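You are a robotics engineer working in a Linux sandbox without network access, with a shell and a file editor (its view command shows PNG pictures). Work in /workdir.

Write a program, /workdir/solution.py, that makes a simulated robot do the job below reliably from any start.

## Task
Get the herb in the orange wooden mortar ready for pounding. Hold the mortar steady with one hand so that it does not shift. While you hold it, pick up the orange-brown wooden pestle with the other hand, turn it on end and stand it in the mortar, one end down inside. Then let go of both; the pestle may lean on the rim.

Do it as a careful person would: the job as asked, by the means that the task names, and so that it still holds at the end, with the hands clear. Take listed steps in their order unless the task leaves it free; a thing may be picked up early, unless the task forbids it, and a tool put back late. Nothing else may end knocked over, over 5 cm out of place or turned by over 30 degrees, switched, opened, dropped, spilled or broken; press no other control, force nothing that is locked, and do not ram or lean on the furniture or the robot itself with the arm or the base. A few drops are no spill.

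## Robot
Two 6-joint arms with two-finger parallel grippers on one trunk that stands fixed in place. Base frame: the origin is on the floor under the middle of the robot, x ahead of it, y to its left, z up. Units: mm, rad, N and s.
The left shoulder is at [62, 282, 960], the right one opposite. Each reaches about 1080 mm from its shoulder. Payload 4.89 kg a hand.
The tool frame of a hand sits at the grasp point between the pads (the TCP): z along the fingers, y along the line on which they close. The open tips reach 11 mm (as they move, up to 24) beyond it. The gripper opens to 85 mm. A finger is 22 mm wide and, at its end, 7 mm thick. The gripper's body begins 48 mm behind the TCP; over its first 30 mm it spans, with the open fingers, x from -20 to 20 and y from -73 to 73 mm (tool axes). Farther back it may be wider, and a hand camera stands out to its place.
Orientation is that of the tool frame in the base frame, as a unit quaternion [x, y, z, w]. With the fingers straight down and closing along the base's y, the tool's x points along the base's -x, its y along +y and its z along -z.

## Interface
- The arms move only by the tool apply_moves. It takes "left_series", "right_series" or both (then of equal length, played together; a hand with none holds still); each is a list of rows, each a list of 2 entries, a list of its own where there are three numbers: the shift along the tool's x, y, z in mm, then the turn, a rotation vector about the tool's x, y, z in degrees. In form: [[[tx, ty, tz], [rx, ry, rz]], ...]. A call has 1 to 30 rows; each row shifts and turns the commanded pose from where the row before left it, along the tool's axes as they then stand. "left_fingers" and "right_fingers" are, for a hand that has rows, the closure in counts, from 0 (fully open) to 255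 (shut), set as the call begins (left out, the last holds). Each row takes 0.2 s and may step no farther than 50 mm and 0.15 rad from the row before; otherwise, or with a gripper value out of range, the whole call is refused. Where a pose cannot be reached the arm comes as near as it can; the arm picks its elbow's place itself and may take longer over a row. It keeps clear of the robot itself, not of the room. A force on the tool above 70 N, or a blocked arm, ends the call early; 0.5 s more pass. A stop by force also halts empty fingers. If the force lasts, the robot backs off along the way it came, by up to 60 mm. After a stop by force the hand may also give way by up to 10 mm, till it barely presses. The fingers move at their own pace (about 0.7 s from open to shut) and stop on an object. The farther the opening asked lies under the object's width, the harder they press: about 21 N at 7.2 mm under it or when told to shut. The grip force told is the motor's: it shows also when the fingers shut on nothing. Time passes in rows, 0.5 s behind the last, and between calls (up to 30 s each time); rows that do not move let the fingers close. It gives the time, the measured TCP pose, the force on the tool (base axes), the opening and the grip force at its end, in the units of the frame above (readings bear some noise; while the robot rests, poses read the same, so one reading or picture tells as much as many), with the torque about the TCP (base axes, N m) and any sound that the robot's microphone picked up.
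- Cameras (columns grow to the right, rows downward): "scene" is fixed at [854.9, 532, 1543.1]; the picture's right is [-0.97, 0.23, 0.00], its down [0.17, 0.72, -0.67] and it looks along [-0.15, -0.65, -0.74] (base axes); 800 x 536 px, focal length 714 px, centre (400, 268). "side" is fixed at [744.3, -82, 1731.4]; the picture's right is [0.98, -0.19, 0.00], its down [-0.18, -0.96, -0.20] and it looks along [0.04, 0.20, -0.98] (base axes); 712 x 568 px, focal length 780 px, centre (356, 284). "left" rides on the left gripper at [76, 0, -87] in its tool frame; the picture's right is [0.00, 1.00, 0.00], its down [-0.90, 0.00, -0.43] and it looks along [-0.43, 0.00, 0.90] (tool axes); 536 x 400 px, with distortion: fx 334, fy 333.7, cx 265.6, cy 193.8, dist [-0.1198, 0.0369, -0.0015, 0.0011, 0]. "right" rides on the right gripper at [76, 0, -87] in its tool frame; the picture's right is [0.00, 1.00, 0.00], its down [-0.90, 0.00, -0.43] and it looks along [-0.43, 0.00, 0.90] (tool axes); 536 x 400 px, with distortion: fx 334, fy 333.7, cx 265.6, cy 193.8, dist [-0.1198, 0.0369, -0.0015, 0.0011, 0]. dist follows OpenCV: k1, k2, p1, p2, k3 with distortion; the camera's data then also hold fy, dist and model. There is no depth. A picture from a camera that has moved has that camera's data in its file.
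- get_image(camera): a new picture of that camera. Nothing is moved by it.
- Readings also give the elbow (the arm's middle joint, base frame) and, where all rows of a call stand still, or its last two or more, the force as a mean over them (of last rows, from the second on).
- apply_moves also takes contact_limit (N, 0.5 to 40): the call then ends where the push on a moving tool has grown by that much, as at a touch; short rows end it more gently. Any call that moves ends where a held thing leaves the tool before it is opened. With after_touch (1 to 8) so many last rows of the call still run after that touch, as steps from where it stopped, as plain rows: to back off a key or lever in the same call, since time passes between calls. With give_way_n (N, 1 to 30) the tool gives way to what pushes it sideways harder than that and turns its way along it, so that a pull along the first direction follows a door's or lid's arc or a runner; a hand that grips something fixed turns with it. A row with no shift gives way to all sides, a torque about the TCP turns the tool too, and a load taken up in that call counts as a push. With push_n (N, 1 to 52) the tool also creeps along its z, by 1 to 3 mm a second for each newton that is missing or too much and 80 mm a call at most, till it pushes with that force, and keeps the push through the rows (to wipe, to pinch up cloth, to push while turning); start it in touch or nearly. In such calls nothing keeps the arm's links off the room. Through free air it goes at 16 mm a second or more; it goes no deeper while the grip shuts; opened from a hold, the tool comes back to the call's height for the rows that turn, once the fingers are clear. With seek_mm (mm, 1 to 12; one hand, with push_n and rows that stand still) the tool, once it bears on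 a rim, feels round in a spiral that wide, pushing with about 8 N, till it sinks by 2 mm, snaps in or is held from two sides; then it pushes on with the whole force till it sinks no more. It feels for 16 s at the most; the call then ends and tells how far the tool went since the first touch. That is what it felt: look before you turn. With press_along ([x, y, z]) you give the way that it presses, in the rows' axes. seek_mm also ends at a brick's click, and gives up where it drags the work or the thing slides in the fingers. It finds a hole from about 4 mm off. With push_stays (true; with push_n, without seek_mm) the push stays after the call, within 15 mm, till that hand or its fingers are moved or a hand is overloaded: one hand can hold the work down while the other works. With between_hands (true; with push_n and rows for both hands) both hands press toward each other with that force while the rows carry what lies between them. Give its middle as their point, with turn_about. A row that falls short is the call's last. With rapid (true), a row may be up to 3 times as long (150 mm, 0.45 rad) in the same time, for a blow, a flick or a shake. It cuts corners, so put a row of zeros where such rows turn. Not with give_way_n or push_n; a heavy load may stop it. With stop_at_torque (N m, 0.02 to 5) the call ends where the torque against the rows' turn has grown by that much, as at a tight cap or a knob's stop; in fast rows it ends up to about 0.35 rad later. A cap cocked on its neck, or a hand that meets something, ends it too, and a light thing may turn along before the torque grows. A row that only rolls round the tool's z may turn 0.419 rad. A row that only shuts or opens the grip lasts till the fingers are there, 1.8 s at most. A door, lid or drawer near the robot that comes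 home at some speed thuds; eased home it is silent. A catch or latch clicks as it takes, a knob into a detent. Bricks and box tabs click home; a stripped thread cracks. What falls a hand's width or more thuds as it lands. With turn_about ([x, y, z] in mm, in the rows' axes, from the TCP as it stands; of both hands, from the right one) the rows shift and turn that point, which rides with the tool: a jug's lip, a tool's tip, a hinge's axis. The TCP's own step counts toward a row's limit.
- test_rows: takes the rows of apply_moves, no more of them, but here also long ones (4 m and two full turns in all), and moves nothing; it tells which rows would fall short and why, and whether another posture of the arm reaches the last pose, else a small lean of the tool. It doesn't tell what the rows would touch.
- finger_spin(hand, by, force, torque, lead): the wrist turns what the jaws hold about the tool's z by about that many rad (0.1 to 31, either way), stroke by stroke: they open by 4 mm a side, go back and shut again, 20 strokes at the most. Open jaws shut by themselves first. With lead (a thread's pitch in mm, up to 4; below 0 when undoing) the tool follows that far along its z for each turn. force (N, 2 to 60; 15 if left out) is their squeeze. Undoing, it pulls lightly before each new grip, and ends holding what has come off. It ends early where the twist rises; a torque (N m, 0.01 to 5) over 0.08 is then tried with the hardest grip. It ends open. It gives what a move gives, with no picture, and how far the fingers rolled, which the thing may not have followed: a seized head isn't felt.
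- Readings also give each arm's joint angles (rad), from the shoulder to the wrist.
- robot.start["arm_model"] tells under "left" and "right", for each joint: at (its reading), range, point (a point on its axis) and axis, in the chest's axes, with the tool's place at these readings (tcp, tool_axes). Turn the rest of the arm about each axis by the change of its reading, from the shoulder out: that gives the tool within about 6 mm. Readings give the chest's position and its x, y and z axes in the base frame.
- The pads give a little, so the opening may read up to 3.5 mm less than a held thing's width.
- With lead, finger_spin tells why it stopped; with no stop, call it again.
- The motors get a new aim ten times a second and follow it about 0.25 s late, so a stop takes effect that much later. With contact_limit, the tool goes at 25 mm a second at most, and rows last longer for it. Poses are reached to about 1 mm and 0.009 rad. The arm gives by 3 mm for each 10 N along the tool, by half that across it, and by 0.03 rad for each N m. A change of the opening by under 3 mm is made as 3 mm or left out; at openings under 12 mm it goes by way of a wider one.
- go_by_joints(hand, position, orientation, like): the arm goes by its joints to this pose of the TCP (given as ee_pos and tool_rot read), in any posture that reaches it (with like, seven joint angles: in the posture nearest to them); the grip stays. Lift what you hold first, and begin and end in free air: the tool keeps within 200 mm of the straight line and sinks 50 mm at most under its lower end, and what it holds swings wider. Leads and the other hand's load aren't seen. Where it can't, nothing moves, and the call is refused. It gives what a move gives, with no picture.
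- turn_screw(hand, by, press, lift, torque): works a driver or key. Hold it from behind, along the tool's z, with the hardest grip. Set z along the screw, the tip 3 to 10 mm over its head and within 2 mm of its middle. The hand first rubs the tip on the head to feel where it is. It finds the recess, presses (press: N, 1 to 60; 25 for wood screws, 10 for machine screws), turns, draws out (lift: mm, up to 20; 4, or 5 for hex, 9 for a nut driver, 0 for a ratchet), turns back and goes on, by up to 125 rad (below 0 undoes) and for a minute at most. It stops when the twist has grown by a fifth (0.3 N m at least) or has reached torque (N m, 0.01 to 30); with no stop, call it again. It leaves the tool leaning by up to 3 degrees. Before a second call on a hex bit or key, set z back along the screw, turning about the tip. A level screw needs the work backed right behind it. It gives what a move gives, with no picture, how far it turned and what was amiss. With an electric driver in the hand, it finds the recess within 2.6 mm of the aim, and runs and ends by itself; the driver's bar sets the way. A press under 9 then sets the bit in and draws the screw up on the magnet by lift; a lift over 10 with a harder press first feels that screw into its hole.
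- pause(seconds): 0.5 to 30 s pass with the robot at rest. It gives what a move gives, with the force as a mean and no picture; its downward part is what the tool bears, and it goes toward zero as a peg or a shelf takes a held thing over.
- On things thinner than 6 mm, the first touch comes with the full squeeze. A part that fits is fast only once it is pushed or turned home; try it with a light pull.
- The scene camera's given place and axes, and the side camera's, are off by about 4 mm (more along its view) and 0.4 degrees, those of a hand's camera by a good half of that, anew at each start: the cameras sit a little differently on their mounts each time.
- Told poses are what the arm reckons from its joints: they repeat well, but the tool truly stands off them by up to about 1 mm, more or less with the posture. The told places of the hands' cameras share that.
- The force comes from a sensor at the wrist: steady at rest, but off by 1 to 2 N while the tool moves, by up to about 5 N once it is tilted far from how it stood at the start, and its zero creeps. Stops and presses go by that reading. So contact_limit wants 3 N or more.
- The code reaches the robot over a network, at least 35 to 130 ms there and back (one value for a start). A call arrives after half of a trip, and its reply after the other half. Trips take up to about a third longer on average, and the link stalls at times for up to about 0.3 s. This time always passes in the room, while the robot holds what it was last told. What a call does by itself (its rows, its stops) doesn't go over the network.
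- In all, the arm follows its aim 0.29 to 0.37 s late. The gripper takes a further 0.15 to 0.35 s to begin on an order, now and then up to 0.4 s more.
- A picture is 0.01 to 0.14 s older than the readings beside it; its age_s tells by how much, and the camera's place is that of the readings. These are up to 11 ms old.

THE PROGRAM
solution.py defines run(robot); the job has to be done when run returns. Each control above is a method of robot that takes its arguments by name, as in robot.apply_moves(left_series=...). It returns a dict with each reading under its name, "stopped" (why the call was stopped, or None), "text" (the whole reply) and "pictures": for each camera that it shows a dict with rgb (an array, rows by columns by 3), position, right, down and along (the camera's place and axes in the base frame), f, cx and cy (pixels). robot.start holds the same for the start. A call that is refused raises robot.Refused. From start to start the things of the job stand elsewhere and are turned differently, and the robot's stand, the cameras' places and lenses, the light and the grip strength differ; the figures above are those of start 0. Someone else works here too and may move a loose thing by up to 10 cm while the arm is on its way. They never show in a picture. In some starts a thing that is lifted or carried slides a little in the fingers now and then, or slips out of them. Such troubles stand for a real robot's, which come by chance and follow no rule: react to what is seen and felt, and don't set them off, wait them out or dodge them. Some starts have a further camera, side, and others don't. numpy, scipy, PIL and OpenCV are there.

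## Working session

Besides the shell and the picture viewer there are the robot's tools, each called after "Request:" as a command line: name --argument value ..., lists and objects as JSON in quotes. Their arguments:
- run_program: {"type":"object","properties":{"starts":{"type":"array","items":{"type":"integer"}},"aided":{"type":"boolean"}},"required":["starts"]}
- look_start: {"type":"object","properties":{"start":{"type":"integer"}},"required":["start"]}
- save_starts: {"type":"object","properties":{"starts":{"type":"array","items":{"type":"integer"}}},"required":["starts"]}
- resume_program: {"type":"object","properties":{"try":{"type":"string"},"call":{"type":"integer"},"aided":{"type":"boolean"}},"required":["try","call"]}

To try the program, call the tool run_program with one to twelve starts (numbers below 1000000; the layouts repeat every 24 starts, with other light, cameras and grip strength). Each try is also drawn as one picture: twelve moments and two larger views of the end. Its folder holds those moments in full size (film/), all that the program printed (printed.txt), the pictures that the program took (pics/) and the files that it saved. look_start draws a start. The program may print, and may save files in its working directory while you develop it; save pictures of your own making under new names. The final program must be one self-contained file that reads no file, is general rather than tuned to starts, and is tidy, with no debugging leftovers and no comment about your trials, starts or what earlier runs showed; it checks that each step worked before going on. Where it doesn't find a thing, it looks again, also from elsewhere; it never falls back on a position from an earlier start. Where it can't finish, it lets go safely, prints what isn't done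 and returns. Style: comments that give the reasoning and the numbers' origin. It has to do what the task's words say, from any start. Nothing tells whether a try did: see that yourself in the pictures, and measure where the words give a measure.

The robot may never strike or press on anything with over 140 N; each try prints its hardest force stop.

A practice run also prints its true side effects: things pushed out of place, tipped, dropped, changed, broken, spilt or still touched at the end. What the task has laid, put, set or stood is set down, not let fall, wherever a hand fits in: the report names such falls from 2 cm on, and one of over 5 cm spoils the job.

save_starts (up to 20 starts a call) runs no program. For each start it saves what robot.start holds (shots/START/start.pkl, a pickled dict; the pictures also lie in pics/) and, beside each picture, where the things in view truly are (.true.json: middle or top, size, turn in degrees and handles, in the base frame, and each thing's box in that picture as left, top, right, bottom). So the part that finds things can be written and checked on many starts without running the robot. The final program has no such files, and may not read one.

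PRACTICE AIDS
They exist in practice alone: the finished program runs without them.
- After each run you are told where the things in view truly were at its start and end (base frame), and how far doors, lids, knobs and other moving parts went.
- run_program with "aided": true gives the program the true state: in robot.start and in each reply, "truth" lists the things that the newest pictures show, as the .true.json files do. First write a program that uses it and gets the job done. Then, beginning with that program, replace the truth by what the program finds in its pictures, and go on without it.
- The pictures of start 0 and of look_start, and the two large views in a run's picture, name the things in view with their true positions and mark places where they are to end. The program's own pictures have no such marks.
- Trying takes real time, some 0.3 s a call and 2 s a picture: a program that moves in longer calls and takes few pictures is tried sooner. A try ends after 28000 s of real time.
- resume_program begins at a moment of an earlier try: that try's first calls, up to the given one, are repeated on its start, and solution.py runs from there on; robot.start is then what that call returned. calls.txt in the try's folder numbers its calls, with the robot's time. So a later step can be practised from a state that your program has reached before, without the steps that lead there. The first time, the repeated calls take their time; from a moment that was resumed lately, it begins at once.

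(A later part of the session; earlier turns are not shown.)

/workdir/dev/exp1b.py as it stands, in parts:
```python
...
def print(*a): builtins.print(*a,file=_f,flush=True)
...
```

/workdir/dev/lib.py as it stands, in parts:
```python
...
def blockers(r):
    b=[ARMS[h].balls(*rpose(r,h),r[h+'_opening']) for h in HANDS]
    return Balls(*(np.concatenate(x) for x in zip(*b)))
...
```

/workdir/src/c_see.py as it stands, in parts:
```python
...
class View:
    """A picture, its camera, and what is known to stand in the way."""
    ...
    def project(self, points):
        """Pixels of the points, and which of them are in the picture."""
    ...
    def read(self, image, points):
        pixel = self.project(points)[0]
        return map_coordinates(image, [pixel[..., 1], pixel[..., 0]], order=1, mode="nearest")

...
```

View /workdir/dev/z.png

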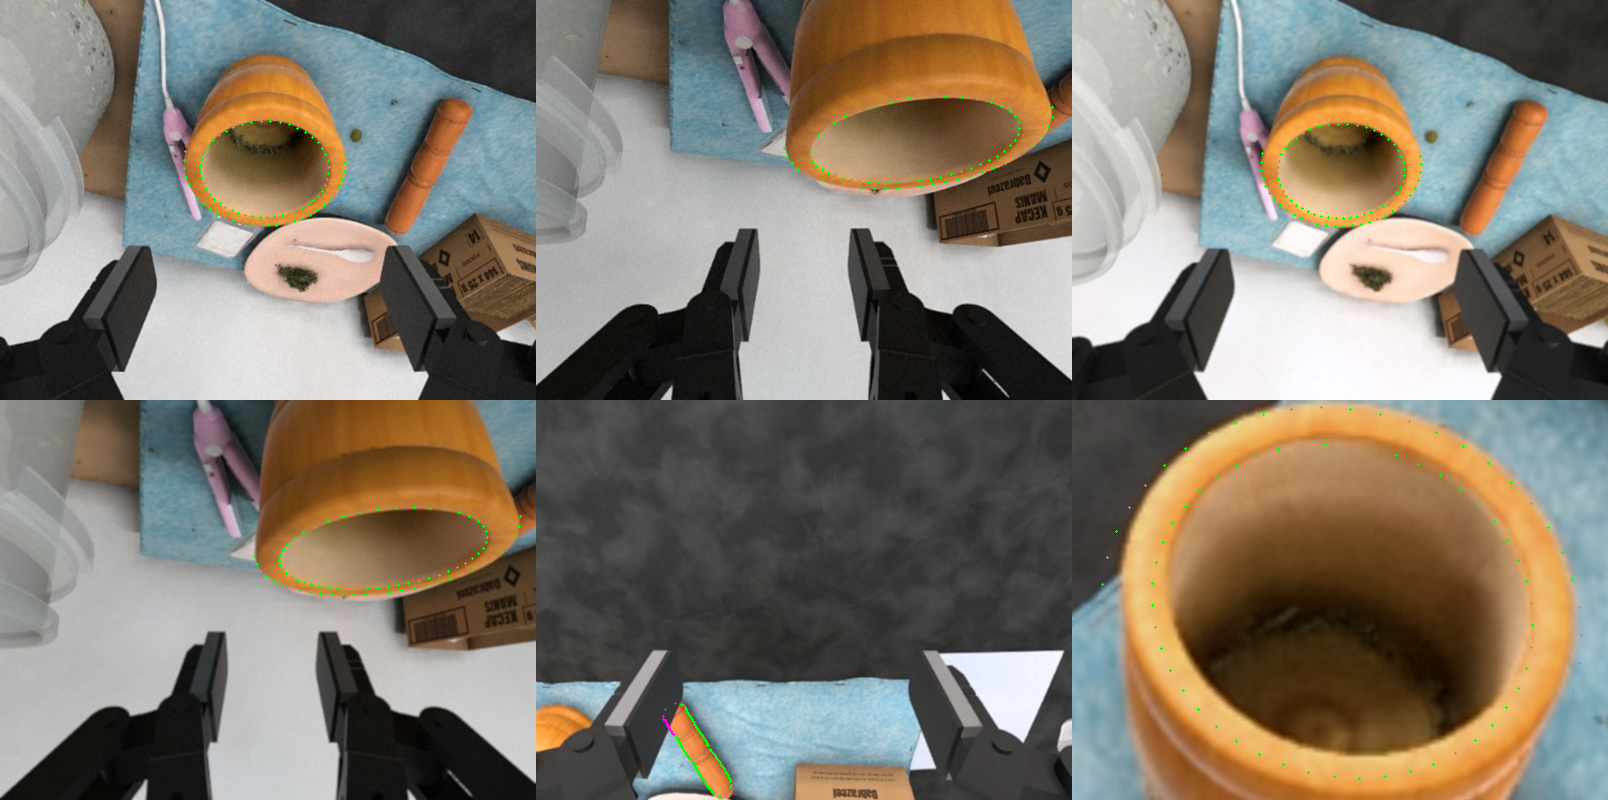

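```bash
cd /workdir && ls -la . src dev && cat src/a_head.py src/b_arm.py
```

```text
.:
total 40
drwxr-xr-x  8 agent agent 4096 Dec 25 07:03 .
drwxr-xr-x 22 root  root  4096 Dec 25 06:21 ..
drwxr-xr-x  2 agent agent 4096 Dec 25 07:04 dev
drwxr-xr-x  2 agent agent 4096 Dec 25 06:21 pics
drwxr-xr-x 15 agent agent 4096 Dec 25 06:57 runs
drwxr-xr-x 42 agent agent 4096 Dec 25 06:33 shots
-rw-r--r--  1 agent agent 7840 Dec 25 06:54 solution.py
drwxr-xr-x  2 agent agent 4096 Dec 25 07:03 src
drwxr-xr-x  3 agent agent 4096 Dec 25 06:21 start0

dev:
total 15440
drwxr-xr-x 2 agent agent    4096 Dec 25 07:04 .
drwxr-xr-x 8 agent agent    4096 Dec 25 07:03 ..
-rw-r--r-- 1 agent agent    1668 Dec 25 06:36 base.py
-rw-r--r-- 1 agent agent    2464 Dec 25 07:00 calib.py
-rw-r--r-- 1 agent agent    1520 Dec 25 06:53 col.py
-rw-r--r-- 1 agent agent     667 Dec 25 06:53 col2.py
-rw-r--r-- 1 agent agent     445 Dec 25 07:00 data.py
-rw-r--r-- 1 agent agent    5245 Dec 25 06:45 exp1.py
-rw-r--r-- 1 agent agent    5330 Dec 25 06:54 exp1b.py
-rw-r--r-- 1 agent agent    3390 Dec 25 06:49 exp2.py
-rw-r--r-- 1 agent agent    2510 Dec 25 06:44 kin.py
-rw-r--r-- 1 agent agent     932 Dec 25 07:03 lib.py
-rw-r--r-- 1 agent agent 3306524 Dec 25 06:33 m_scene0.png
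-rw-r--r-- 1 agent agent 3354423 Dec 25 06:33 m_scene1.png
-rw-r--r-- 1 agent agent 3639662 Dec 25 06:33 m_side0.png
-rw-r--r-- 1 agent agent 3654130 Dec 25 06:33 m_side1.png
-rw-r--r-- 1 agent agent     585 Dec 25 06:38 mont.py
-rw-r--r-- 1 agent agent    1510 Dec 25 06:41 ov.py
-rw-r--r-- 1 agent agent    2092 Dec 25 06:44 search.py
-rw-r--r-- 1 agent agent    1224 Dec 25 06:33 summ.py
-rw-r--r-- 1 agent agent    2210 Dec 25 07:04 t_res.py
-rw-r--r-- 1 agent agent    1143 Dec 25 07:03 t_start.py
-rw-r--r-- 1 agent agent 1757909 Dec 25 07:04 z.png
-rw-r--r-- 1 agent agent     781 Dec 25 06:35 zoom.py

src:
total 32
drwxr-xr-x 2 agent agent  4096 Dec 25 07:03 .
drwxr-xr-x 8 agent agent  4096 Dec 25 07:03 ..
-rw-r--r-- 1 agent agent  3240 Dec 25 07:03 a_head.py
-rw-r--r-- 1 agent agent  5422 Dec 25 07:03 b_arm.py
-rw-r--r-- 1 agent agent 11317 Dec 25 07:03 c_see.py
"""Stand the pestle in the mortar while the other hand holds the mortar.

The mortar is wider than the jaws open, so one hand pinches its wall at the rim.
That hand comes in slanted, along the wall, which keeps the mouth free. The other
hand takes the pestle near one end, slanted too (this adds the reach that the far
side of the table needs), turns it on end, lowers it until it feels the mortar's
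floor and leans it on the rim, away from the holding hand. Then both let go.

Both things are found by colour and then located by fitting their outlines. The fixed
cameras only say where to look: every grip is aimed from the gripping hand's own camera.
Units are mm, N and degrees; vectors are in the base frame unless said otherwise.
"""
import itertools
from collections import namedtuple

import cv2
import numpy as np
from scipy.ndimage import gaussian_filter1d, map_coordinates
from scipy.spatial.transform import Rotation

UP = np.array([0.0, 0.0, 1.0])
HANDS = ("left", "right")

# The mortar, measured in close pictures. Its place is the middle of its mouth.
MORTAR_HEIGHT = 111.0
MORTAR_RADIUS = 61.0
MOUTH_RADIUS = 48.3
MORTAR_DEPTH = 85.0
LIP_ROUNDING = 4.0

# The pestle, measured likewise: radius against the distance from its middle. Its axis
# points to the thicker end, the one to pound with.
PESTLE_PROFILE = np.array([
    (-97, 0), (-96.5, 6), (-95, 11), (-92.5, 14), (-89, 15.3), (-70, 15.7), (-58, 15.4),
    (-44, 14.9), (-34, 15.7), (-22, 16.6), (-12, 16.3), (-5, 15.3), (-0.5, 16.5),
    (5, 15.1), (14, 15.7), (26, 16.6), (44, 17.3), (68, 17.4), (80, 16.8), (87, 15.8),
    (92, 13), (95, 9), (96.5, 4.5), (97, 0)])
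PESTLE_HALF = 97.0
PESTLE_RADIUS = 16.5

# A common table height. The search starts from it; the fits then find the true height.
USUAL_TABLE = 750.0


# ---------------------------------------------------------------- geometry

def dot(a, b):
    return np.sum(a * b, axis=-1, keepdims=True)


def norm(v):
    return np.linalg.norm(v, axis=-1)


def unit(v):
    return v / np.maximum(norm(v), 1e-9)[..., None]


def across(v, axis):
    """The part of v at right angles to a unit axis."""
    return v - axis * dot(v, axis)


def level(heading):
    """The level unit vector with this heading (0 ahead, 90 to the left)."""
    a = np.radians(heading)
    return np.stack([np.cos(a), np.sin(a), np.zeros_like(a)], -1)


def heading_of(v):
    return np.degrees(np.arctan2(v[..., 1], v[..., 0]))


def swing(a, b, angle):
    """Unit vector a, turned by the angle toward b, which is at right angles to it."""
    angle = np.radians(angle)[..., None]
    return np.cos(angle) * a + np.sin(angle) * b


def angle_between(a, b):
    return np.degrees(np.arccos(np.clip(dot(a, b)[..., 0], -1, 1)))


def frame(z, x):
    """Axes (as columns) with this z, and with x as near to the given one as can be."""
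    x = unit(across(x, z))
    return np.stack([x, np.cross(z, x), np.broadcast_to(z, x.shape)], -1)


def rotate(axes, v):
    return (axes @ v[..., None])[..., 0]


def ramp(x, low, high):
    return np.clip((x - low) / (high - low), 0, 1)


def grid(*values):
    """All combinations of the values, one array for each argument."""
    return np.array(list(itertools.product(*values)), float).T


# ---------------------------------------------------------------- the arms' shape

Posture = namedtuple("Posture", "wrist knuckle forearm_end elbow link squareness slack")
Balls = namedtuple("Balls", "centres radii")


class Arm:
    """Closed-form posture of one arm (elbow up, as it starts), for many poses at once."""

    def __init__(self, start, hand):
        model = start["arm_model"][hand]
        chest, axes = np.array(start["chest position"]), np.array(start["chest axes"])
        joint = chest + np.array(model["point"]) @ axes
        tcp = chest + np.array(model["tcp"]) @ axes
        normal, link = np.array(model["axis"])[[1, 5]] @ axes
        self.shoulder = np.append(joint[0, :2], joint[1, 2])
        self.upper = norm(across(joint[3] - joint[1], normal))
        self.fore = norm(across(joint[4] - joint[3], normal))
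        self.offset = (joint[5] - self.shoulder) @ normal
        self.link = abs((tcp - joint[5]) @ link)
        self.hand = (tcp - joint[5]) @ (np.array(model["tool_axes"][2]) @ axes)
        self.roll_limit = np.degrees(model["range"][6][1])
        self.inward = np.sign(self.offset)  # sense of a turn toward the other arm

    def posture(self, p, z):
        wrist = p - self.hand * z
        out = across(wrist - self.shoulder, UP)
        plane = heading_of(out) - np.degrees(np.arcsin(np.clip(self.offset / norm(out), -1, 1)))
        normal = level(plane + 90)
        link = np.cross(z, normal)
        knuckle = wrist - self.link * unit(link)
        end = knuckle - self.offset * normal
        span, way = norm(end - self.shoulder)[..., None], unit(end - self.shoulder)
        along = np.minimum((span ** 2 + self.upper ** 2 - self.fore ** 2) / (2 * span), self.upper)
        rise = np.sqrt(np.maximum(self.upper ** 2 - along ** 2, 0))
        elbow = self.shoulder + along * way + rise * np.cross(way, normal)
        # Squareness falls to 0 where the wrist is singular, slack where the arm is stretched.
        squareness = np.degrees(np.arcsin(np.minimum(norm(link), 1)))
        return Posture(wrist, knuckle, end, elbow, unit(link), squareness,
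                       self.upper + self.fore - span[..., 0])

    def roll(self, p, axes):
        """The last joint's angle, about the tool's z."""
        link = self.posture(p, axes[..., 2]).link
        return np.degrees(np.arctan2(dot(link, axes[..., 1]), -dot(link, axes[..., 0])))[..., 0]

    def between(self, pose0, pose1, steps):
        """Poses on a straight line. The last joint turns evenly, so never through its stop."""
        (p0, axes0), (p1, axes1) = pose0, pose1
        u = np.linspace(0, 1, steps + 1)
        p = p0 + u[:, None] * (p1 - p0)
        z = unit(axes0[:, 2] + u[:, None] * (axes1[:, 2] - axes0[:, 2]))
        roll0, roll1 = self.roll(p0, axes0), self.roll(p1, axes1)
        x = -self.posture(p, z).link
        return p, frame(z, swing(x, np.cross(z, x), roll0 + u * (roll1 - roll0)))

    FINGER_BALLS = 24  # so many of the balls, the first ones, make up the fingers
    TIP_BALLS = 8      # and so many of these the pads

    def balls(self, p, axes, opening):
        """Balls that cover the hand, the wrist and half the forearm.

        Sizes are from the gripper's description and from pictures of the arm. The fingers
        swing on links, so the tips draw back as they open.
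        """
        half, k, back = opening / 2, opening / 85, tip_reach(0) - tip_reach(opening)
        finger = [(5, half + 3, 18 - back, 7), (5, half + 5, -back, 8),
                  (7, half + 12, -18 - back, 9), (7, half + 24, -28 - back, 9),
                  (8, half / 2 + 40, -46 - 18 * k, 11), (7, 55 + 7 * k, -64 - 23 * k, 10)]
        body = [(0, 0, -68, 24), (0, 0, -108, 42), (0, 0, -150, 42), (0, 0, -195, 44),
                (-52, 0, -100, 28), (55, 0, -115, 12), (82, 0, -99, 21)]
        hand = np.array([(i * x, j * y, z, r) for x, y, z, r in finger
                         for i in (1, -1) for j in (1, -1)] + body)
        wrist, knuckle, end, elbow = self.posture(p, axes[..., 2])[:4]
        arm = np.stack([wrist, (wrist + knuckle) / 2, knuckle, (knuckle + end) / 2, end,
                        0.8 * end + 0.2 * elbow, 0.6 * end + 0.4 * elbow], -2)
        centres = p[..., None, :] + hand[:, :3] @ np.swapaxes(axes, -1, -2)
        return Balls(np.concatenate([centres, arm], -2),
                     np.append(hand[:, 3], [58, 45, 58, 45, 58, 45, 45]))


def tip_reach(opening):
    """How far the fingertips reach beyond the TCP: 11 mm open, 24 mm shut, on an arc."""
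    return 24 - 13 * (opening / 85) ** 2


def without(balls, count):
    return Balls(balls.centres[..., count:, :], balls.radii[count:])


def pestle_balls(middle, axis):
    along = np.linspace(-1, 1, 11)[:, None] * (PESTLE_HALF - PESTLE_RADIUS)
    return Balls(middle[..., None, :] + along * axis[..., None, :], np.full(11, PESTLE_RADIUS + 1))


def gap(a, b):
    spans = norm(a.centres[..., :, None, :] - b.centres[..., None, :, :])
    return (spans - a.radii[:, None] - b.radii).min((-1, -2))


def gap_to_mortar(balls, mouth):
    aside = norm(across(balls.centres - mouth, UP)) - MORTAR_RADIUS
    above = balls.centres[..., 2] - mouth[2]
    outside = np.hypot(np.maximum(aside, 0), np.maximum(above, 0))
    return (outside + np.minimum(np.maximum(aside, above), 0) - balls.radii).min(-1)


def lowest(balls):
    return (balls.centres[..., 2] - balls.radii).min(-1)
```

```bash
cd /workdir && cat src/c_see.py && cat dev/lib.py dev/data.py dev/t_start.py dev/t_res.py
```

```text
# ---------------------------------------------------------------- seeing

# support: the share of the visible outline that lies on an edge of the right colours.
# seen: the share of the whole outline that does. misfit: the mean miss, in pixels.
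Fit = namedtuple("Fit", "centre axis support seen misfit")


class View:
    """A picture, its camera, and what is known to stand in the way."""

    def __init__(self, picture, blockers, mouth=None):
        self.eye = np.array(picture["position"], float)
        self.axes = np.array([picture[k] for k in ("right", "down", "along")], float)
        self.focal = np.array([picture["f"], picture.get("fy", picture["f"])])
        self.middle = np.array([picture["cx"], picture["cy"]])
        self.distortion = picture.get("dist", np.zeros(5))
        self.mouth = mouth
        # A hand's camera sits inside its own ball, which must not blind it.
        apart = norm(blockers.centres - self.eye) > blockers.radii + 5
        self.blockers = Balls(blockers.centres[apart], blockers.radii[apart])

        # Table, walls and robot are grey, which tells the camera's colour cast.
        rgb = np.asarray(picture["rgb"], np.float32)
        smooth = cv2.GaussianBlur(rgb, (0, 0), 0.8)
        high, low = smooth.max(-1), smooth.min(-1)
        grey = smooth[(low > 25) & (high < 245) & (high - low < 0.25 * high)]
        cast = np.median(grey / grey[:, 1:2], 0) if len(grey) > 1000 else 1
        self.rgb = rgb / cast
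        red, green, blue = np.moveaxis(smooth / cast, -1, 0)
        # Saturation: both woods about 0.7, cardboard 0.5, the mortar's pale inside 0.35.
        # Hue (0 red, 1 yellow): pestle about 0.35, mortar and cardboard 0.5, leaves 0.9.
        wood = ramp((red - blue) / (red + 8), 0.45, 0.62)
        hue = (green - blue) / np.maximum(red - blue, 1)
        self.likeness = {"mortar": wood * ramp(hue, 0.33, 0.42) * ramp(hue, 0.85, 0.75),
                         "pestle": wood * ramp(hue, 0.05, 0.15) * ramp(hue, 0.50, 0.43)}

    def project(self, points):
        """Pixels of the points, and which of them are in the picture."""
        local = (points - self.eye) @ self.axes.T
        x, y = np.moveaxis(local[..., :2] / np.maximum(local[..., 2:], 1), -1, 0)
        k1, k2, p1, p2, k3 = self.distortion
        r2 = np.minimum(x * x + y * y, 1.5)  # the lens model holds no farther out
        k = 1 + r2 * (k1 + r2 * (k2 + r2 * k3))
        pixel = self.middle + self.focal * np.stack([
            x * k + 2 * p1 * x * y + p2 * (r2 + 2 * x * x),
            y * k + 2 * p2 * x * y + p1 * (r2 + 2 * y * y)], -1)
        size = np.array(self.rgb.shape[1::-1])
        inside = np.all((pixel > 3) & (pixel < size - 4), -1) & (local[..., 2] > 10) & (r2 < 1.5)
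        return pixel, inside

    def read(self, image, points):
        pixel = self.project(points)[0]
        return map_coordinates(image, [pixel[..., 1], pixel[..., 0]], order=1, mode="nearest")

    def sees(self, points):
        """Which points are in the picture and hidden neither by an arm nor by the mortar."""
        ray, far = unit(points - self.eye), norm(points - self.eye)
        to_ball = self.blockers.centres - self.eye
        along = np.clip(ray @ to_ball.T, 0, far[:, None])
        miss = norm(along[..., None] * ray[:, None] - to_ball)
        free = self.project(points)[1] & np.all(miss > self.blockers.radii + 1, -1)
        if self.mouth is not None:
            trace = points[:, None] - np.arange(0, 250, 8.0)[:, None] * ray[:, None] - self.mouth
            wall = (norm(trace[..., :2]) > MOUTH_RADIUS - 3) & (norm(trace[..., :2]) < MORTAR_RADIUS + 3)
            free &= ~np.any(wall & (trace[..., 2] < 3), -1)
        return free

    def edges(self, name, points, normals, reach):
        """How far along each normal the thing's colour ends, how clearly, and mm per pixel."""
        scale = 1 / np.maximum(norm(self.project(points + normals)[0] - self.project(points)[0]), 0.05)
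        steps = np.arange(-reach - 4, reach + 4.01, 0.5)  # in pixels
        line = points[:, None] + (steps * scale[:, None])[..., None] * normals[:, None]
        # The colour class says which edge is meant; the plain contrast places it without bias.
        drop = -gaussian_filter1d(self.read(self.likeness[name], line), 4, order=1) * 10
        colours = np.stack([self.read(self.rgb[..., c], line) for c in range(3)], -1)
        contrast = norm(gaussian_filter1d(colours, 1.5, axis=1, order=1))
        merit = np.maximum(drop, 0) * np.sqrt(contrast) * (np.abs(steps) <= reach)
        best = merit.argmax(1)
        near = merit ** 6 * (np.abs(steps - steps[best, None]) <= 1.5) + 1e-30
        return scale * (near @ steps) / near.sum(1), drop[np.arange(len(best)), best], scale


def mortar_outline(mouth, axis, eye):
    """Points on the two edges of the orange rim, with normals that point off the orange."""
    out = level(np.arange(0, 360, 7.5))
    tangent = np.cross(axis, out)
    edges = []
    for radius, side in ((MOUTH_RADIUS, -1), (MORTAR_RADIUS - LIP_ROUNDING, 1)):
        ring = mouth + radius * out - (LIP_ROUNDING if side > 0 else 1) * axis
        normal = side * unit(np.cross(tangent, eye - ring))
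        if side > 0:
            # Where the outer wall faces the camera, orange borders on orange.
            free = normal[:, 2] > -0.05
            ring, normal = (ring + LIP_ROUNDING * normal)[free], normal[free]
        edges.append((ring, normal))
    return tuple(np.concatenate(part) for part in zip(*edges))


def pestle_outline(middle, axis, eye):
    """Points where the line of sight grazes the pestle, with their normals."""
    arc = np.append(0, np.cumsum(norm(np.diff(PESTLE_PROFILE, axis=0))))
    at = np.arange(1.5, arc[-1], 3)

    def profile(u):
        return np.stack([np.interp(u, arc, column) for column in PESTLE_PROFILE.T], -1)

    along, radius = profile(at).T[..., None]
    run, rise = unit(profile(at + 1.5) - profile(at - 1.5)).T[..., None]
    ring = middle + along * axis
    sight = across(ring - eye, axis)
    cos = (rise / run * dot(ring - eye, axis) - radius) / norm(sight)[:, None]
    sin = np.sqrt(np.maximum(1 - cos ** 2, 0))
    out = np.stack([cos * unit(sight) + side * sin * np.cross(axis, unit(sight)) for side in (1, -1)])
    grazed = sin[:, 0] > 0
    return tuple(part[:, grazed].reshape(-1, 3) for part in (ring + radius * out, run * out - rise * axis))


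OUTLINES = {"mortar": mortar_outline, "pestle": pestle_outline}


def fit(view, name, centre, axis, shift, turn, doubt=12):
    """Move a thing from a guess until its outline lies on the picture's edges.

    shift and turn are 3 x 3 matrices that weigh a change of the centre and of the axis
    (1 / the spread expected). doubt is how far, in mm, the guess may be off.
    """
    guess = np.append(centre, axis)
    prior = np.block([[shift, np.zeros((3, 3))], [np.zeros((3, 3)), turn]])
    widest = np.clip(doubt * view.focal[0] / norm(centre - view.eye), 4, 40)
    for reach in np.maximum(widest * np.array([1, 0.6, 0.3, 0, 0, 0]), 3):
        points, normals = OUTLINES[name](centre, axis, view.eye)
        visible = view.sees(points)
        if visible.sum() < 12:
            return Fit(centre, axis, 0, 0, np.inf)
        points, normals = points[visible], normals[visible]
        offset, clarity, scale = view.edges(name, points, normals, reach)
        effect = np.hstack([normals, dot(points - centre, axis) * normals]) / scale[:, None]
        fixed = np.vstack([prior, np.append([0, 0, 0], 1000 * axis)])  # the axis keeps its length
        pull = np.append(prior @ (guess - np.append(centre, axis)), 0)
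        change = np.zeros(6)
        for slack in reach * np.array([1, 0.5, 0.3, 0.25]):
            # Edges far from the rest belong to something else and count for little.
            miss = offset / scale - effect @ change
            weight = ramp(clarity, 0.1, 0.4) / np.hypot(1, (miss / slack) ** 2)
            change = np.linalg.lstsq(np.vstack([weight[:, None] * effect, fixed]),
                                     np.append(weight * offset / scale, pull), rcond=None)[0]
        centre, axis = centre + change[:3], unit(axis + change[3:])
    miss = np.where(clarity > 0.2, np.abs(offset / scale - effect @ change), np.inf)
    good = miss < 1 + 0.3 / scale  # a pixel for the edge, 0.3 mm for the measured shape
    return Fit(centre, axis, good.mean(), good.sum() / len(visible), np.minimum(miss, 2).mean())


def best_fit(fits, support=0.6, seen=0.35):
    fits = [f for f in fits if f.support >= support and f.seen >= seen]
    return min(fits, key=lambda f: f.misfit - f.seen, default=None)


def peaks(places, scores, count=3):
    """Indices of the best few scores whose places lie well apart."""
    scores, found = scores.copy(), []
    while len(found) < count and len(scores) and scores.max() > 0.25:
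        found.append(scores.argmax())
        scores[norm(places - places[found[-1]]) < 30] = 0
    return found


def table_places(height):
    """All that the arms could reach, in steps finer than the rim is wide."""
    x, y = np.meshgrid(np.arange(250, 1300, 7.0), np.arange(-800, 800, 7.0))
    return np.stack([x.ravel(), y.ravel(), np.full(x.size, height)], -1)


def colour_share(view, name, points):
    return (view.read(view.likeness[name], points) * view.project(points)[1]).mean(-1)


def find_mortar(view, table):
    """Look for an orange ring with no orange just beyond it or just inside its far side."""
    places = table_places(table + MORTAR_HEIGHT)
    places = places[view.project(places)[1]]
    rim = (MOUTH_RADIUS + MORTAR_RADIUS) / 2
    scores = colour_share(view, "mortar", places[:, None] + rim * level(np.arange(0, 360, 22.5)))
    places, scores = places[scores > 0.3], scores[scores > 0.3]
    far = level(heading_of(places - view.eye)[:, None] + np.linspace(-75, 75, 7))
    for radius in (rim + 16, rim - 13):
        scores = scores - 0.5 * colour_share(view, "mortar", places[:, None] + radius * far)
    return best_fit(fit_mortar(view, places[i]) for i in peaks(places, scores))


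def fit_mortar(view, mouth):
    return fit(view, "mortar", mouth, UP, np.eye(3) / 30, np.eye(3) * 1000)


def find_lying_pestle(view, table):
    """Look for a brown bar with nothing brown beside it or beyond its ends."""
    places = table_places(table + PESTLE_RADIUS)
    places = places[colour_share(view, "pestle", places[:, None]) > 0.4]
    ways = level(np.arange(0, 180, 6.0))
    places, axes = np.repeat(places, len(ways), 0), np.tile(ways, (len(places), 1))
    spine = places[:, None] + np.linspace(-88, 88, 12)[:, None] * axes[:, None]
    side = unit(np.cross(axes, places - view.eye))[:, None]
    ends = places[:, None] + np.array([-116, -106, 106, 116])[:, None] * axes[:, None]
    scores = colour_share(view, "pestle", spine) - 0.3 * colour_share(view, "pestle", ends)
    for aside in (-26, 26):
        scores -= 0.5 * colour_share(view, "pestle", spine[:, ::2] + aside * side)
    return best_fit(fit_lying_pestle(view, places[i], way * axes[i])
                    for i in peaks(places, scores) for way in (1, -1))


def fit_lying_pestle(view, middle, axis):
    # One end may rest on something low, such as the plate's edge.
    return fit(view, "pestle", middle, axis, np.diag([1 / 30, 1 / 30, 1 / 4]), np.diag([2, 2, 25]))

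import sys,glob; sys.path.insert(0,'dev')
for _f in sorted(glob.glob('src/[a-d]_*.py')): exec(compile(open(_f).read(),_f,'exec'))
from data import *
import json,time
np.set_printoptions(precision=1,suppress=True,linewidth=220)
START=pickle.load(open('shots/0/start.pkl','rb')); ARMS={h:Arm(START,h) for h in HANDS}
def rpose(r,h): return np.array(r[h+'_ee_pos']),Rotation.from_quat(r[h+'_tool_rot']).as_matrix()
def blockers(r):
    b=[ARMS[h].balls(*rpose(r,h),r[h+'_opening']) for h in HANDS]
    return Balls(*(np.concatenate(x) for x in zip(*b)))
def draw(view,fits,k=1.5):
    im=cv2.resize(np.clip(view.rgb[...,::-1],0,255).astype(np.uint8),None,fx=k,fy=k)
    for name,f in fits:
        if f is None: continue
        X,N=OUTLINES[name](f.centre,f.axis,view.eye); v=view.sees(X); u=view.project(X)[0]
        for q,ok in zip(u,v): cv2.circle(im,tuple(np.int32((q+.5)*k)),1,(0,255,0) if ok else (255,0,255),-1)
    return im
import pickle,glob,numpy as np
def shots(pat):
    """yield (run, tag, camera, picture, truth dict, last reading)"""
    for d in sorted(glob.glob(pat)):
        log=pickle.load(open(d+'/log.pkl','rb')); last=None; n={}
        for r in log:
            if 'left_ee_pos' in r: last=r
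            for c,p in r['pictures'].items():
                n[c]=n.get(c,0)+1
                yield d,n[c]-1,c,p,{x['name']:x for x in r.get('truth',[])},last
exec(open('dev/lib.py').read())
R={}
t0=time.time()
for s in sorted(int(x.split('/')[1]) for x in glob.glob('shots/*')):
    d=pickle.load(open(f'shots/{s}/start.pkl','rb'))
    T={x['name']:x for x in json.load(open(f'shots/{s}/pics/000_scene.true.json'))['things']}
    M=np.array([*T['wooden mortar']['centre'][:2],861]);P=np.array(T['wooden pestle']['centre']); a=level(T['wooden pestle']['yaw'])
    for c,p in d['pictures'].items():
        v=View(p,blockers(d)); m=find_mortar(v,750.)
        v.mouth=m.centre if m else None
        q=find_lying_pestle(v,750.)
        for n,f,t in(('m',m,M),('p',q,P)):
            R.setdefault((c,n),[])
            if f: 
                R[c,n].append([*(f.centre-t),norm(f.centre-t),f.support*100,f.seen*100,f.misfit*100,angle_between(f.axis,a if n=='p' else UP)])
                if norm(f.centre-t)>25: print('BAD',s,c,n,f.centre-t,f[2:])
            elif c in('scene','side'): print('miss',s,c,n)
for k,v in R.items():
    v=np.array(v); print(k,len(v))
    if len(v): print('   mean',v.mean(0),'sd',v.std(0),'\n   min',v.min(0),'max',v.max(0),'flipped',(v[:,-1]>90).sum())
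print(time.time()-t0)
exec(open('dev/lib.py').read())
rp={};rm={};tiles=[];E={}
for d,i,c,p,T,last in shots('runs/006_*'):
    if c=='left' and i in(0,1):
        v=View(p,blockers(last)); P=np.array(T['wooden pestle']['centre'])+[0,0,.3]
        f=fit(v,'pestle',P,level(16.),np.diag([1/30,1/30,1/30]),np.diag([2,2,2])); E.setdefault(('p',i),[]).append([*(f.centre-P),np.degrees(f.axis[2]),f.support*100,f.seen*100])
        if len(tiles)<2: tiles.append(draw(v,[('pestle',f)],1))
        f=fit(v,'pestle',P,level(16.),np.diag([1/30,1/30,100]),np.diag([2,2,1000]))
        X,N=pestle_outline(f.centre,f.axis,v.eye); ok=v.sees(X); o,cl,sc=v.edges('pestle',X[ok],N[ok],6)
        Y=X[ok]+o[:,None]*N[ok]-f.centre
        for y,oo,x in zip(Y,o,X[ok]-f.centre): rp.setdefault(round(float(x@f.axis),1),[]).append([y@f.axis,norm(across(y,f.axis)),oo])
    if c=='right' and i in(0,1):
        v=View(p,blockers(last)); M=np.array([*T['wooden mortar']['centre'][:2],861.]); f=fit_mortar(v,M); E.setdefault(('m',i),[]).append([*(f.centre-M),0,f.support*100,f.seen*100])
        if len(tiles)<2 or d.endswith('start1'): tiles.append(draw(v,[('mortar',f)],1))
        f=fit(v,'mortar',M,UP,np.diag([1/30,1/30,100]),np.eye(3)*1000)
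        X,N=mortar_outline(f.centre,f.axis,v.eye); ok=v.sees(X); o,cl,sc=v.edges('mortar',X[ok],N[ok],8)
        for x,oo,k in zip(X[ok]-f.centre,o,cl):
            if k>.2: rm.setdefault((i,norm(x[:2])>52,round(heading_of(x)%360/30)%12),[]).append(oo)
for k,v in E.items(): v=np.array(v); print(k,'mean',v.mean(0),'sd',v.std(0))
print(np.array([[k,*np.median(rp[k],0)] for k in sorted(rp)]).T)
for i in(0,1):
    for o in(False,True): print(i,o,np.array([np.median(rm.get((i,o,a),[np.nan])) for a in range(12)]))
for s,c in((13,'left'),(9,'scene')):
    d=pickle.load(open(f'shots/{s}/start.pkl','rb')); v=View(d['pictures'][c],blockers(d))
    if c=='left': tiles.append(draw(v,[('pestle',find_lying_pestle(v,750.))],1))
    else:
        f=fit_mortar(v,np.array([896,-74,861.])); print(f); u=np.int32(v.project(f.centre)[0]*4); im=draw(v,[('mortar',f)],4); tiles.append(im[u[1]-200:u[1]+200,u[0]-268:u[0]+268])
tiles=tiles[:6]
cv2.imwrite('dev/z.png',np.vstack([np.hstack(tiles[:3]),np.hstack(tiles[3:])]))
```

```bash
cd /workdir && cat dev/exp1b.py && cat dev/search.py && ls runs
```

```text
import builtins
_f=open('out.txt','w')
def print(*a): builtins.print(*a,file=_f,flush=True)
def rotax(ax,deg): return Rotation.from_rotvec(ax*np.radians(deg)).as_matrix()
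def counts(w): return int(round(np.clip((85-w)/85*255,0,255)))
class X:
    def __init__(s,robot):
        s.robot=robot; s.r=robot.start; s.A={h:Arm(robot.start,h) for h in('left','right')}; s.log=[]
    def pose(s,h): return np.array(s.r[h+'_ee_pos']),Rotation.from_quat(s.r[h+'_tool_rot']).as_matrix()
    def line(s,h,p1,R1,step=35,turn=7):
        p0,R0=s.pose(h); A=s.A[h]; r0,r1=A.roll(p0,R0),A.roll(p1,R1)
        n=int(np.ceil(max(np.linalg.norm(p1-p0)/step,np.hypot(r1-r0,np.degrees(np.linalg.norm(R1[:,2]-R0[:,2])))/turn*1.2,1)))
        u=np.linspace(0,1,n+1)[:,None]; p=p0+u*(p1-p0); z=unit(R0[:,2]+u*(R1[:,2]-R0[:,2])); a=A.posture(p,z)[4]; r=np.radians(r0+u*(r1-r0))
        R=frame(z,-a*np.cos(r)+np.cross(z,-a)*np.sin(r))
        assert np.abs(R[-1]-R1).max()<1e-3,(R[-1],R1)
        return p,R
    def play(s,h,p,R,tag,fingers=None,**kw):
        rs=[[(R[i].T@(p[i+1]-p[i])).tolist(),Rotation.from_matrix(R[i].T@R[i+1]).as_rotvec(degrees=True).tolist()] for i in range(len(p)-1)]
        for i in range(0,len(rs),30):
            a={h+'_series':rs[i:i+30]}
            if fingers is not None: a[h+'_fingers']=fingers
            s.r=s.robot.apply_moves(**a,**kw); s.log.append(s.r)
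            if s.r['stopped']: break
        q,Q=s.pose(h); r=s.r
        print(tag,h,r['time_s'],'err',np.round(q-p[-1],1),np.round(Rotation.from_matrix(Q@R[-1].T).as_rotvec(degrees=True),1),(r['stopped'] or '')[:110],'F',r['left_wrist_force'],r['right_wrist_force'],'open',r[h+'_opening'],r[h+'_grip_force'],[k+str(v)[:150] for k,v in r.items() if ' ' in k and 'chest' not in k and 'joint' not in k and 'mean' not in k and 'stopped' not in k])
    def go(s,h,p,R,tag,step=35,turn=7,**kw): s.play(h,*s.line(h,p,R,step,turn),tag,**kw)
    def grip(s,h,f,tag,n=1):
        p,R=s.pose(h); s.play(h,np.array([p]*(n+1)),np.array([R]*(n+1)),tag,fingers=f)
    def pic(s,c):
        r=s.robot.get_image(camera=c); s.log.append(r)
        T={x['name']:x for x in r['truth']}
        print('   ',c,[(T[n]['centre'],T[n]['yaw'],T[n]['tilt'],T[n]['foot_top_z']) for n in('wooden mortar','wooden pestle') if n in T])
        return T
def run(robot):
    import pickle
    b=X(robot)
    T={x['name']:x for x in robot.start['truth']}
    psi,tilt=20.,48.
    zh=np.sin(np.radians(tilt))*level(psi)-np.cos(np.radians(tilt))*UP; Rh=frame(zh,-UP)
    top=np.array([*T['wooden mortar']['centre'][:2],861.])
    Rl=frame(np.sin(np.radians(20))*level(psi)-np.cos(np.radians(20))*UP,-UP)
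    b.go('right',top+130*UP-70*level(psi),Rl,'look'); T.update(b.pic('right'))
    top=np.array([*T['wooden mortar']['centre'][:2],861.])
    ph=top+54*level(psi-90)-3*UP-5.3*level(psi)
    b.go('right',ph+65*UP-30*level(psi),Rh,'pre',fingers=counts(36)); T.update(b.pic('right'))
    top=np.array([*T['wooden mortar']['centre'][:2],861.])
    ph=top+54*level(psi-90)-3*UP-5.3*level(psi)
    b.go('right',ph+45*UP,Rh,'over'); 
    b.go('right',ph,Rh,'down',step=5,contact_limit=5); b.pic('right')
    b.grip('right',255,'pinch'); b.pic('right')
    t=np.radians(40)
    def grasp(T):
        d=level(T['wooden pestle']['yaw']); P=np.array(T['wooden pestle']['centre'])
        return P-40*d+11*UP,frame(np.sin(t)*d-np.cos(t)*UP,d)
    T.update(b.pic('scene')); g,Rg=grasp(T)
    b.go('left',g+120*UP,Rg,'look',fingers=counts(58)); T.update(b.pic('left')); g,Rg=grasp(T)
    b.go('left',g+45*UP,Rg,'pre'); T.update(b.pic('left')); g,Rg=grasp(T)
    b.go('left',g+5*UP,Rg,'down',step=5,contact_limit=5)
    b.go('left',g-12*UP,Rg,'touch',step=1.5,contact_limit=4); print(b.pose('left'))
    b.go('left',g,Rg,'back'); b.pic('left')
    b.grip('left',255,'grip'); b.pic('left')
    b.go('left',g+50*UP,Rg,'lift',step=15); b.pic('left')
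    hd,lam=-35.,90.
    R0=frame(np.cos(t)*level(hd)-np.sin(t)*UP,-UP)
    def place(lift,off,th):
        Q=rotax(level(lam+90),th); foot=top+(-70+lift)*UP+off*level(lam)
        return foot+(122+7)*(Q@UP)+(Q@R0)@[0,0,-8.4]*1,Q@R0
    def place(lift,off,th):
        Q=rotax(level(lam+90),th); foot=top+(-70+lift)*UP+off*level(lam)
        return foot+122*(Q@UP)-11*np.cos(t)*(Q@level(hd))*1/np.cos(t),Q@R0
    p,R=place(120,30,11)
    b.go('left',np.array([*g[:2],p[2]]),Rg,'raise')
    b.go('left',np.array([*g[:2],p[2]]),R,'turn'); b.pic('left')
    b.go('left',p,R,'carry'); b.pic('left')
    b.go('left',*place(15,10,11),'insert',step=5,contact_limit=5); b.pic('left')
    b.go('left',*place(-15,4,11),'floor',step=1.5,contact_limit=4); b.pic('left')
    p,R=b.pose('left'); ax=rotax(level(lam+90),11)@UP; p=p+1.5*ax
    b.go('left',p,R,'ease')
    foot=p-122*ax+11*(rotax(level(lam+90),11)@level(hd))
    Qs=np.array([rotax(level(lam+90),a) for a in np.arange(0,7.5,.6)])
    b.play('left',foot+Qs@(p-foot),Qs@R,'lean',contact_limit=3); b.pic('left')
    b.grip('left',counts(38),'open');b.grip('left',counts(54),'open'); b.pic('left')
    p,R=b.pose('left'); b.go('left',p-80*R[:,2],R,'away',step=15); b.pic('left')
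    b.grip('right',counts(34),'open')
    b.go('right',ph+45*UP-10*level(psi),Rh,'up',step=10); b.go('right',ph+70*UP-120*level(psi),Rh,'away'); b.pic('right'); b.pic('left');b.pic('scene')
    pickle.dump(b.log,open('log.pkl','wb'))
import sys,pickle,itertools; sys.path.insert(0,'dev')
from kin import *
np.set_printoptions(precision=0,suppress=True,linewidth=200)
st=pickle.load(open('shots/5/start.pkl','rb')); A={h:Arm(st,h) for h in('left','right')}
for h in A: print(vars(A[h]))
log=pickle.load(open('runs/003_start5/log.pkl','rb'))
for r in log[-4:-3]:
  for h in A:
    p=np.array(r[h+'_ee_pos']);R=Rotation.from_quat(r[h+'_tool_rot']).as_matrix()
    print(h,np.radians(A[h].roll(p,R))*1000,r[h+'_joint angles'],A[h].posture(p,R[:,2])[3],r[h+'_elbow'])
def rotax(ax,deg): return Rotation.from_rotvec(ax*np.radians(deg)[...,None]).as_matrix()
for M in ([946,-124],[896,-74]):
  top=np.array([*M,861.]); res=[]
  G=np.array(list(itertools.product(range(-90,1,15),range(0,360,20),[30,40,50],[1,-1])),float)
  hd,lam,t,cam=G.T; tr=np.radians(t)[:,None]
  z=np.cos(tr)*level(hd)-np.sin(tr)*UP; R0=frame(z,-UP*cam[:,None])
  for psi,tilt,side in itertools.product(range(-15,91,15),[35,45,55],[1,-1]):
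    zh=np.sin(np.radians(tilt))*level(psi)-np.cos(np.radians(tilt))*UP; Rh=frame(zh,-UP)
    ph=top+54*level(psi-90*side)-5*UP+4*level(psi)
    H,rh=A['right'].balls(ph,Rh,12); po=A['right'].posture(ph,zh)
    bucket=cyl(H,rh,np.array([M[0]+97,M[1]-316,890.]),168)
    m=[]
    for lift,off,th,w,back in [(120,33,18,31,0),(80,20,18,31,0),(40,7,18,31,0),(0,-6,18,31,0),(0,-6,27,31,0),(0,-6,27,52,0),(0,-6,27,52,50)]:
        Q=rotax(level(lam+90),th+0*lam); foot=top+(-70+lift)*UP+off*level(lam); ax=Q@UP
        R=Q@R0; p=foot+125*ax-back*R[...,2]
        B,rb=A['left'].balls(p,R,w); Pz=foot[:,None]+np.linspace(0,164,9)[:,None]*ax[:,None]
        q=A['left'].posture(p,R[...,2])
        m.append([gap(B,rb,H,rh),gap(Pz,np.full(9,17.),H,rh),cyl(B,rb,top),(B[...,2]-rb).min(-1)-750,q[6],175-abs(A['left'].roll(p,R)),np.degrees(np.arcsin(q[5]))])
    m=np.array(m).min(0); sc=(m/np.array([40,20,12,50,20,10,30])[:,None]).min(0)
    i=sc.argmax(); res.append((sc[i],psi,tilt,side,G[i],m[:,i],bucket,po[6]))
  for r in sorted(res,key=lambda r:-r[0])[:16]: print('%.2f'%r[0],*r[1:6],'bucket %.0f reach %.0f'%r[6:])
  print()
003_start5
004_start17
005_start17
006_start0
006_start1
006_start10
006_start2
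006_start3
006_start4
006_start6
006_start7
006_start8
006_start9
```

```bash
cd /workdir && cat > dev/t_z.py <<'EOF'
exec(open('dev/lib.py').read())
tiles=[]
for s in (9,20,0,5):
    d=pickle.load(open(f'shots/{s}/start.pkl','rb')); v=View(d['pictures']['scene'],blockers(d))
    T={x['name']:x for x in json.load(open(f'shots/{s}/pics/000_scene.true.json'))['things']}
    M=np.array([*T['wooden mortar']['centre'][:2],861])
    u=np.int32(v.project(M)[0]); 
    a=np.clip(v.rgb[...,::-1],0,255).astype(np.uint8)[u[1]-45:u[1]+65,u[0]-55:u[0]+55]
    b=cv2.cvtColor((v.likeness['mortar']*255).astype(np.uint8),cv2.COLOR_GRAY2BGR)[u[1]-45:u[1]+65,u[0]-55:u[0]+55]
    tiles.append(cv2.resize(np.vstack([a,b]),None,fx=3.5,fy=3.5,interpolation=cv2.INTER_NEAREST))
    print(s,v.rgb[u[1]-35:u[1]+50:3,u[0]].astype(int).tolist())
cv2.imwrite('dev/z.png',np.hstack(tiles))
EOF
python dev/t_z.py
```

```text
9 [[180, 137, 95], [175, 133, 91], [172, 127, 85], [166, 123, 82], [145, 101, 60], [132, 88, 46], [116, 75, 35], [109, 71, 31], [103, 64, 27], [93, 60, 21], [80, 50, 15], [71, 45, 16], [46, 27, 4], [32, 19, 3], [31, 21, 5], [50, 36, 14], [62, 42, 13], [63, 41, 12], [68, 45, 14], [74, 48, 15], [81, 53, 19], [74, 43, 12], [78, 47, 15], [105, 68, 30], [102, 65, 24], [238, 195, 127], [239, 183, 107], [235, 161, 75], [209, 126, 43]]
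20 [[179, 128, 84], [168, 117, 73], [144, 95, 53], [132, 84, 40], [123, 76, 37], [104, 62, 23], [96, 58, 21], [80, 49, 15], [61, 36, 8], [45, 24, 5], [35, 25, 8], [39, 25, 10], [58, 37, 12], [77, 49, 17], [81, 47, 12], [90, 55, 17], [95, 59, 20], [86, 50, 14], [104, 64, 25], [138, 93, 43], [155, 105, 52], [132, 84, 36], [152, 100, 48], [172, 118, 46], [262, 198, 108], [262, 188, 99], [261, 169, 76], [187, 103, 35], [191, 122, 74]]
0 [[141, 140, 132], [181, 155, 126], [229, 149, 63], [221, 144, 63], [212, 169, 124], [194, 158, 119], [187, 151, 113], [182, 147, 107], [178, 145, 105], [165, 132, 91], [147, 114, 73], [138, 105, 62], [130, 98, 56], [123, 93, 52], [118, 91, 49], [111, 86, 44], [102, 79, 40], [88, 67, 31], [93, 75, 39], [88, 71, 35], [85, 66, 28], [110, 86, 42], [111, 85, 41], [106, 62, 8], [219, 136, 46], [223, 138, 53], [187, 111, 38], [159, 94, 34], [138, 84, 39]]
5 [[223, 142, 60], [177, 129, 85], [155, 118, 84], [141, 105, 73], [132, 98, 67], [128, 93, 63], [124, 88, 59], [120, 85, 55], [107, 75, 45], [97, 67, 38], [83, 55, 26], [75, 49, 22], [71, 46, 20], [64, 41, 16], [55, 34, 11], [49, 30, 9], [45, 27, 7], [41, 23, 4], [35, 18, 3], [26, 14, 3], [24, 15, 8], [10, 5, 0], [25, 14, 2], [150, 104, 54], [220, 146, 67], [216, 138, 63], [162, 90, 28], [136, 76, 25], [140, 81, 30]]
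```

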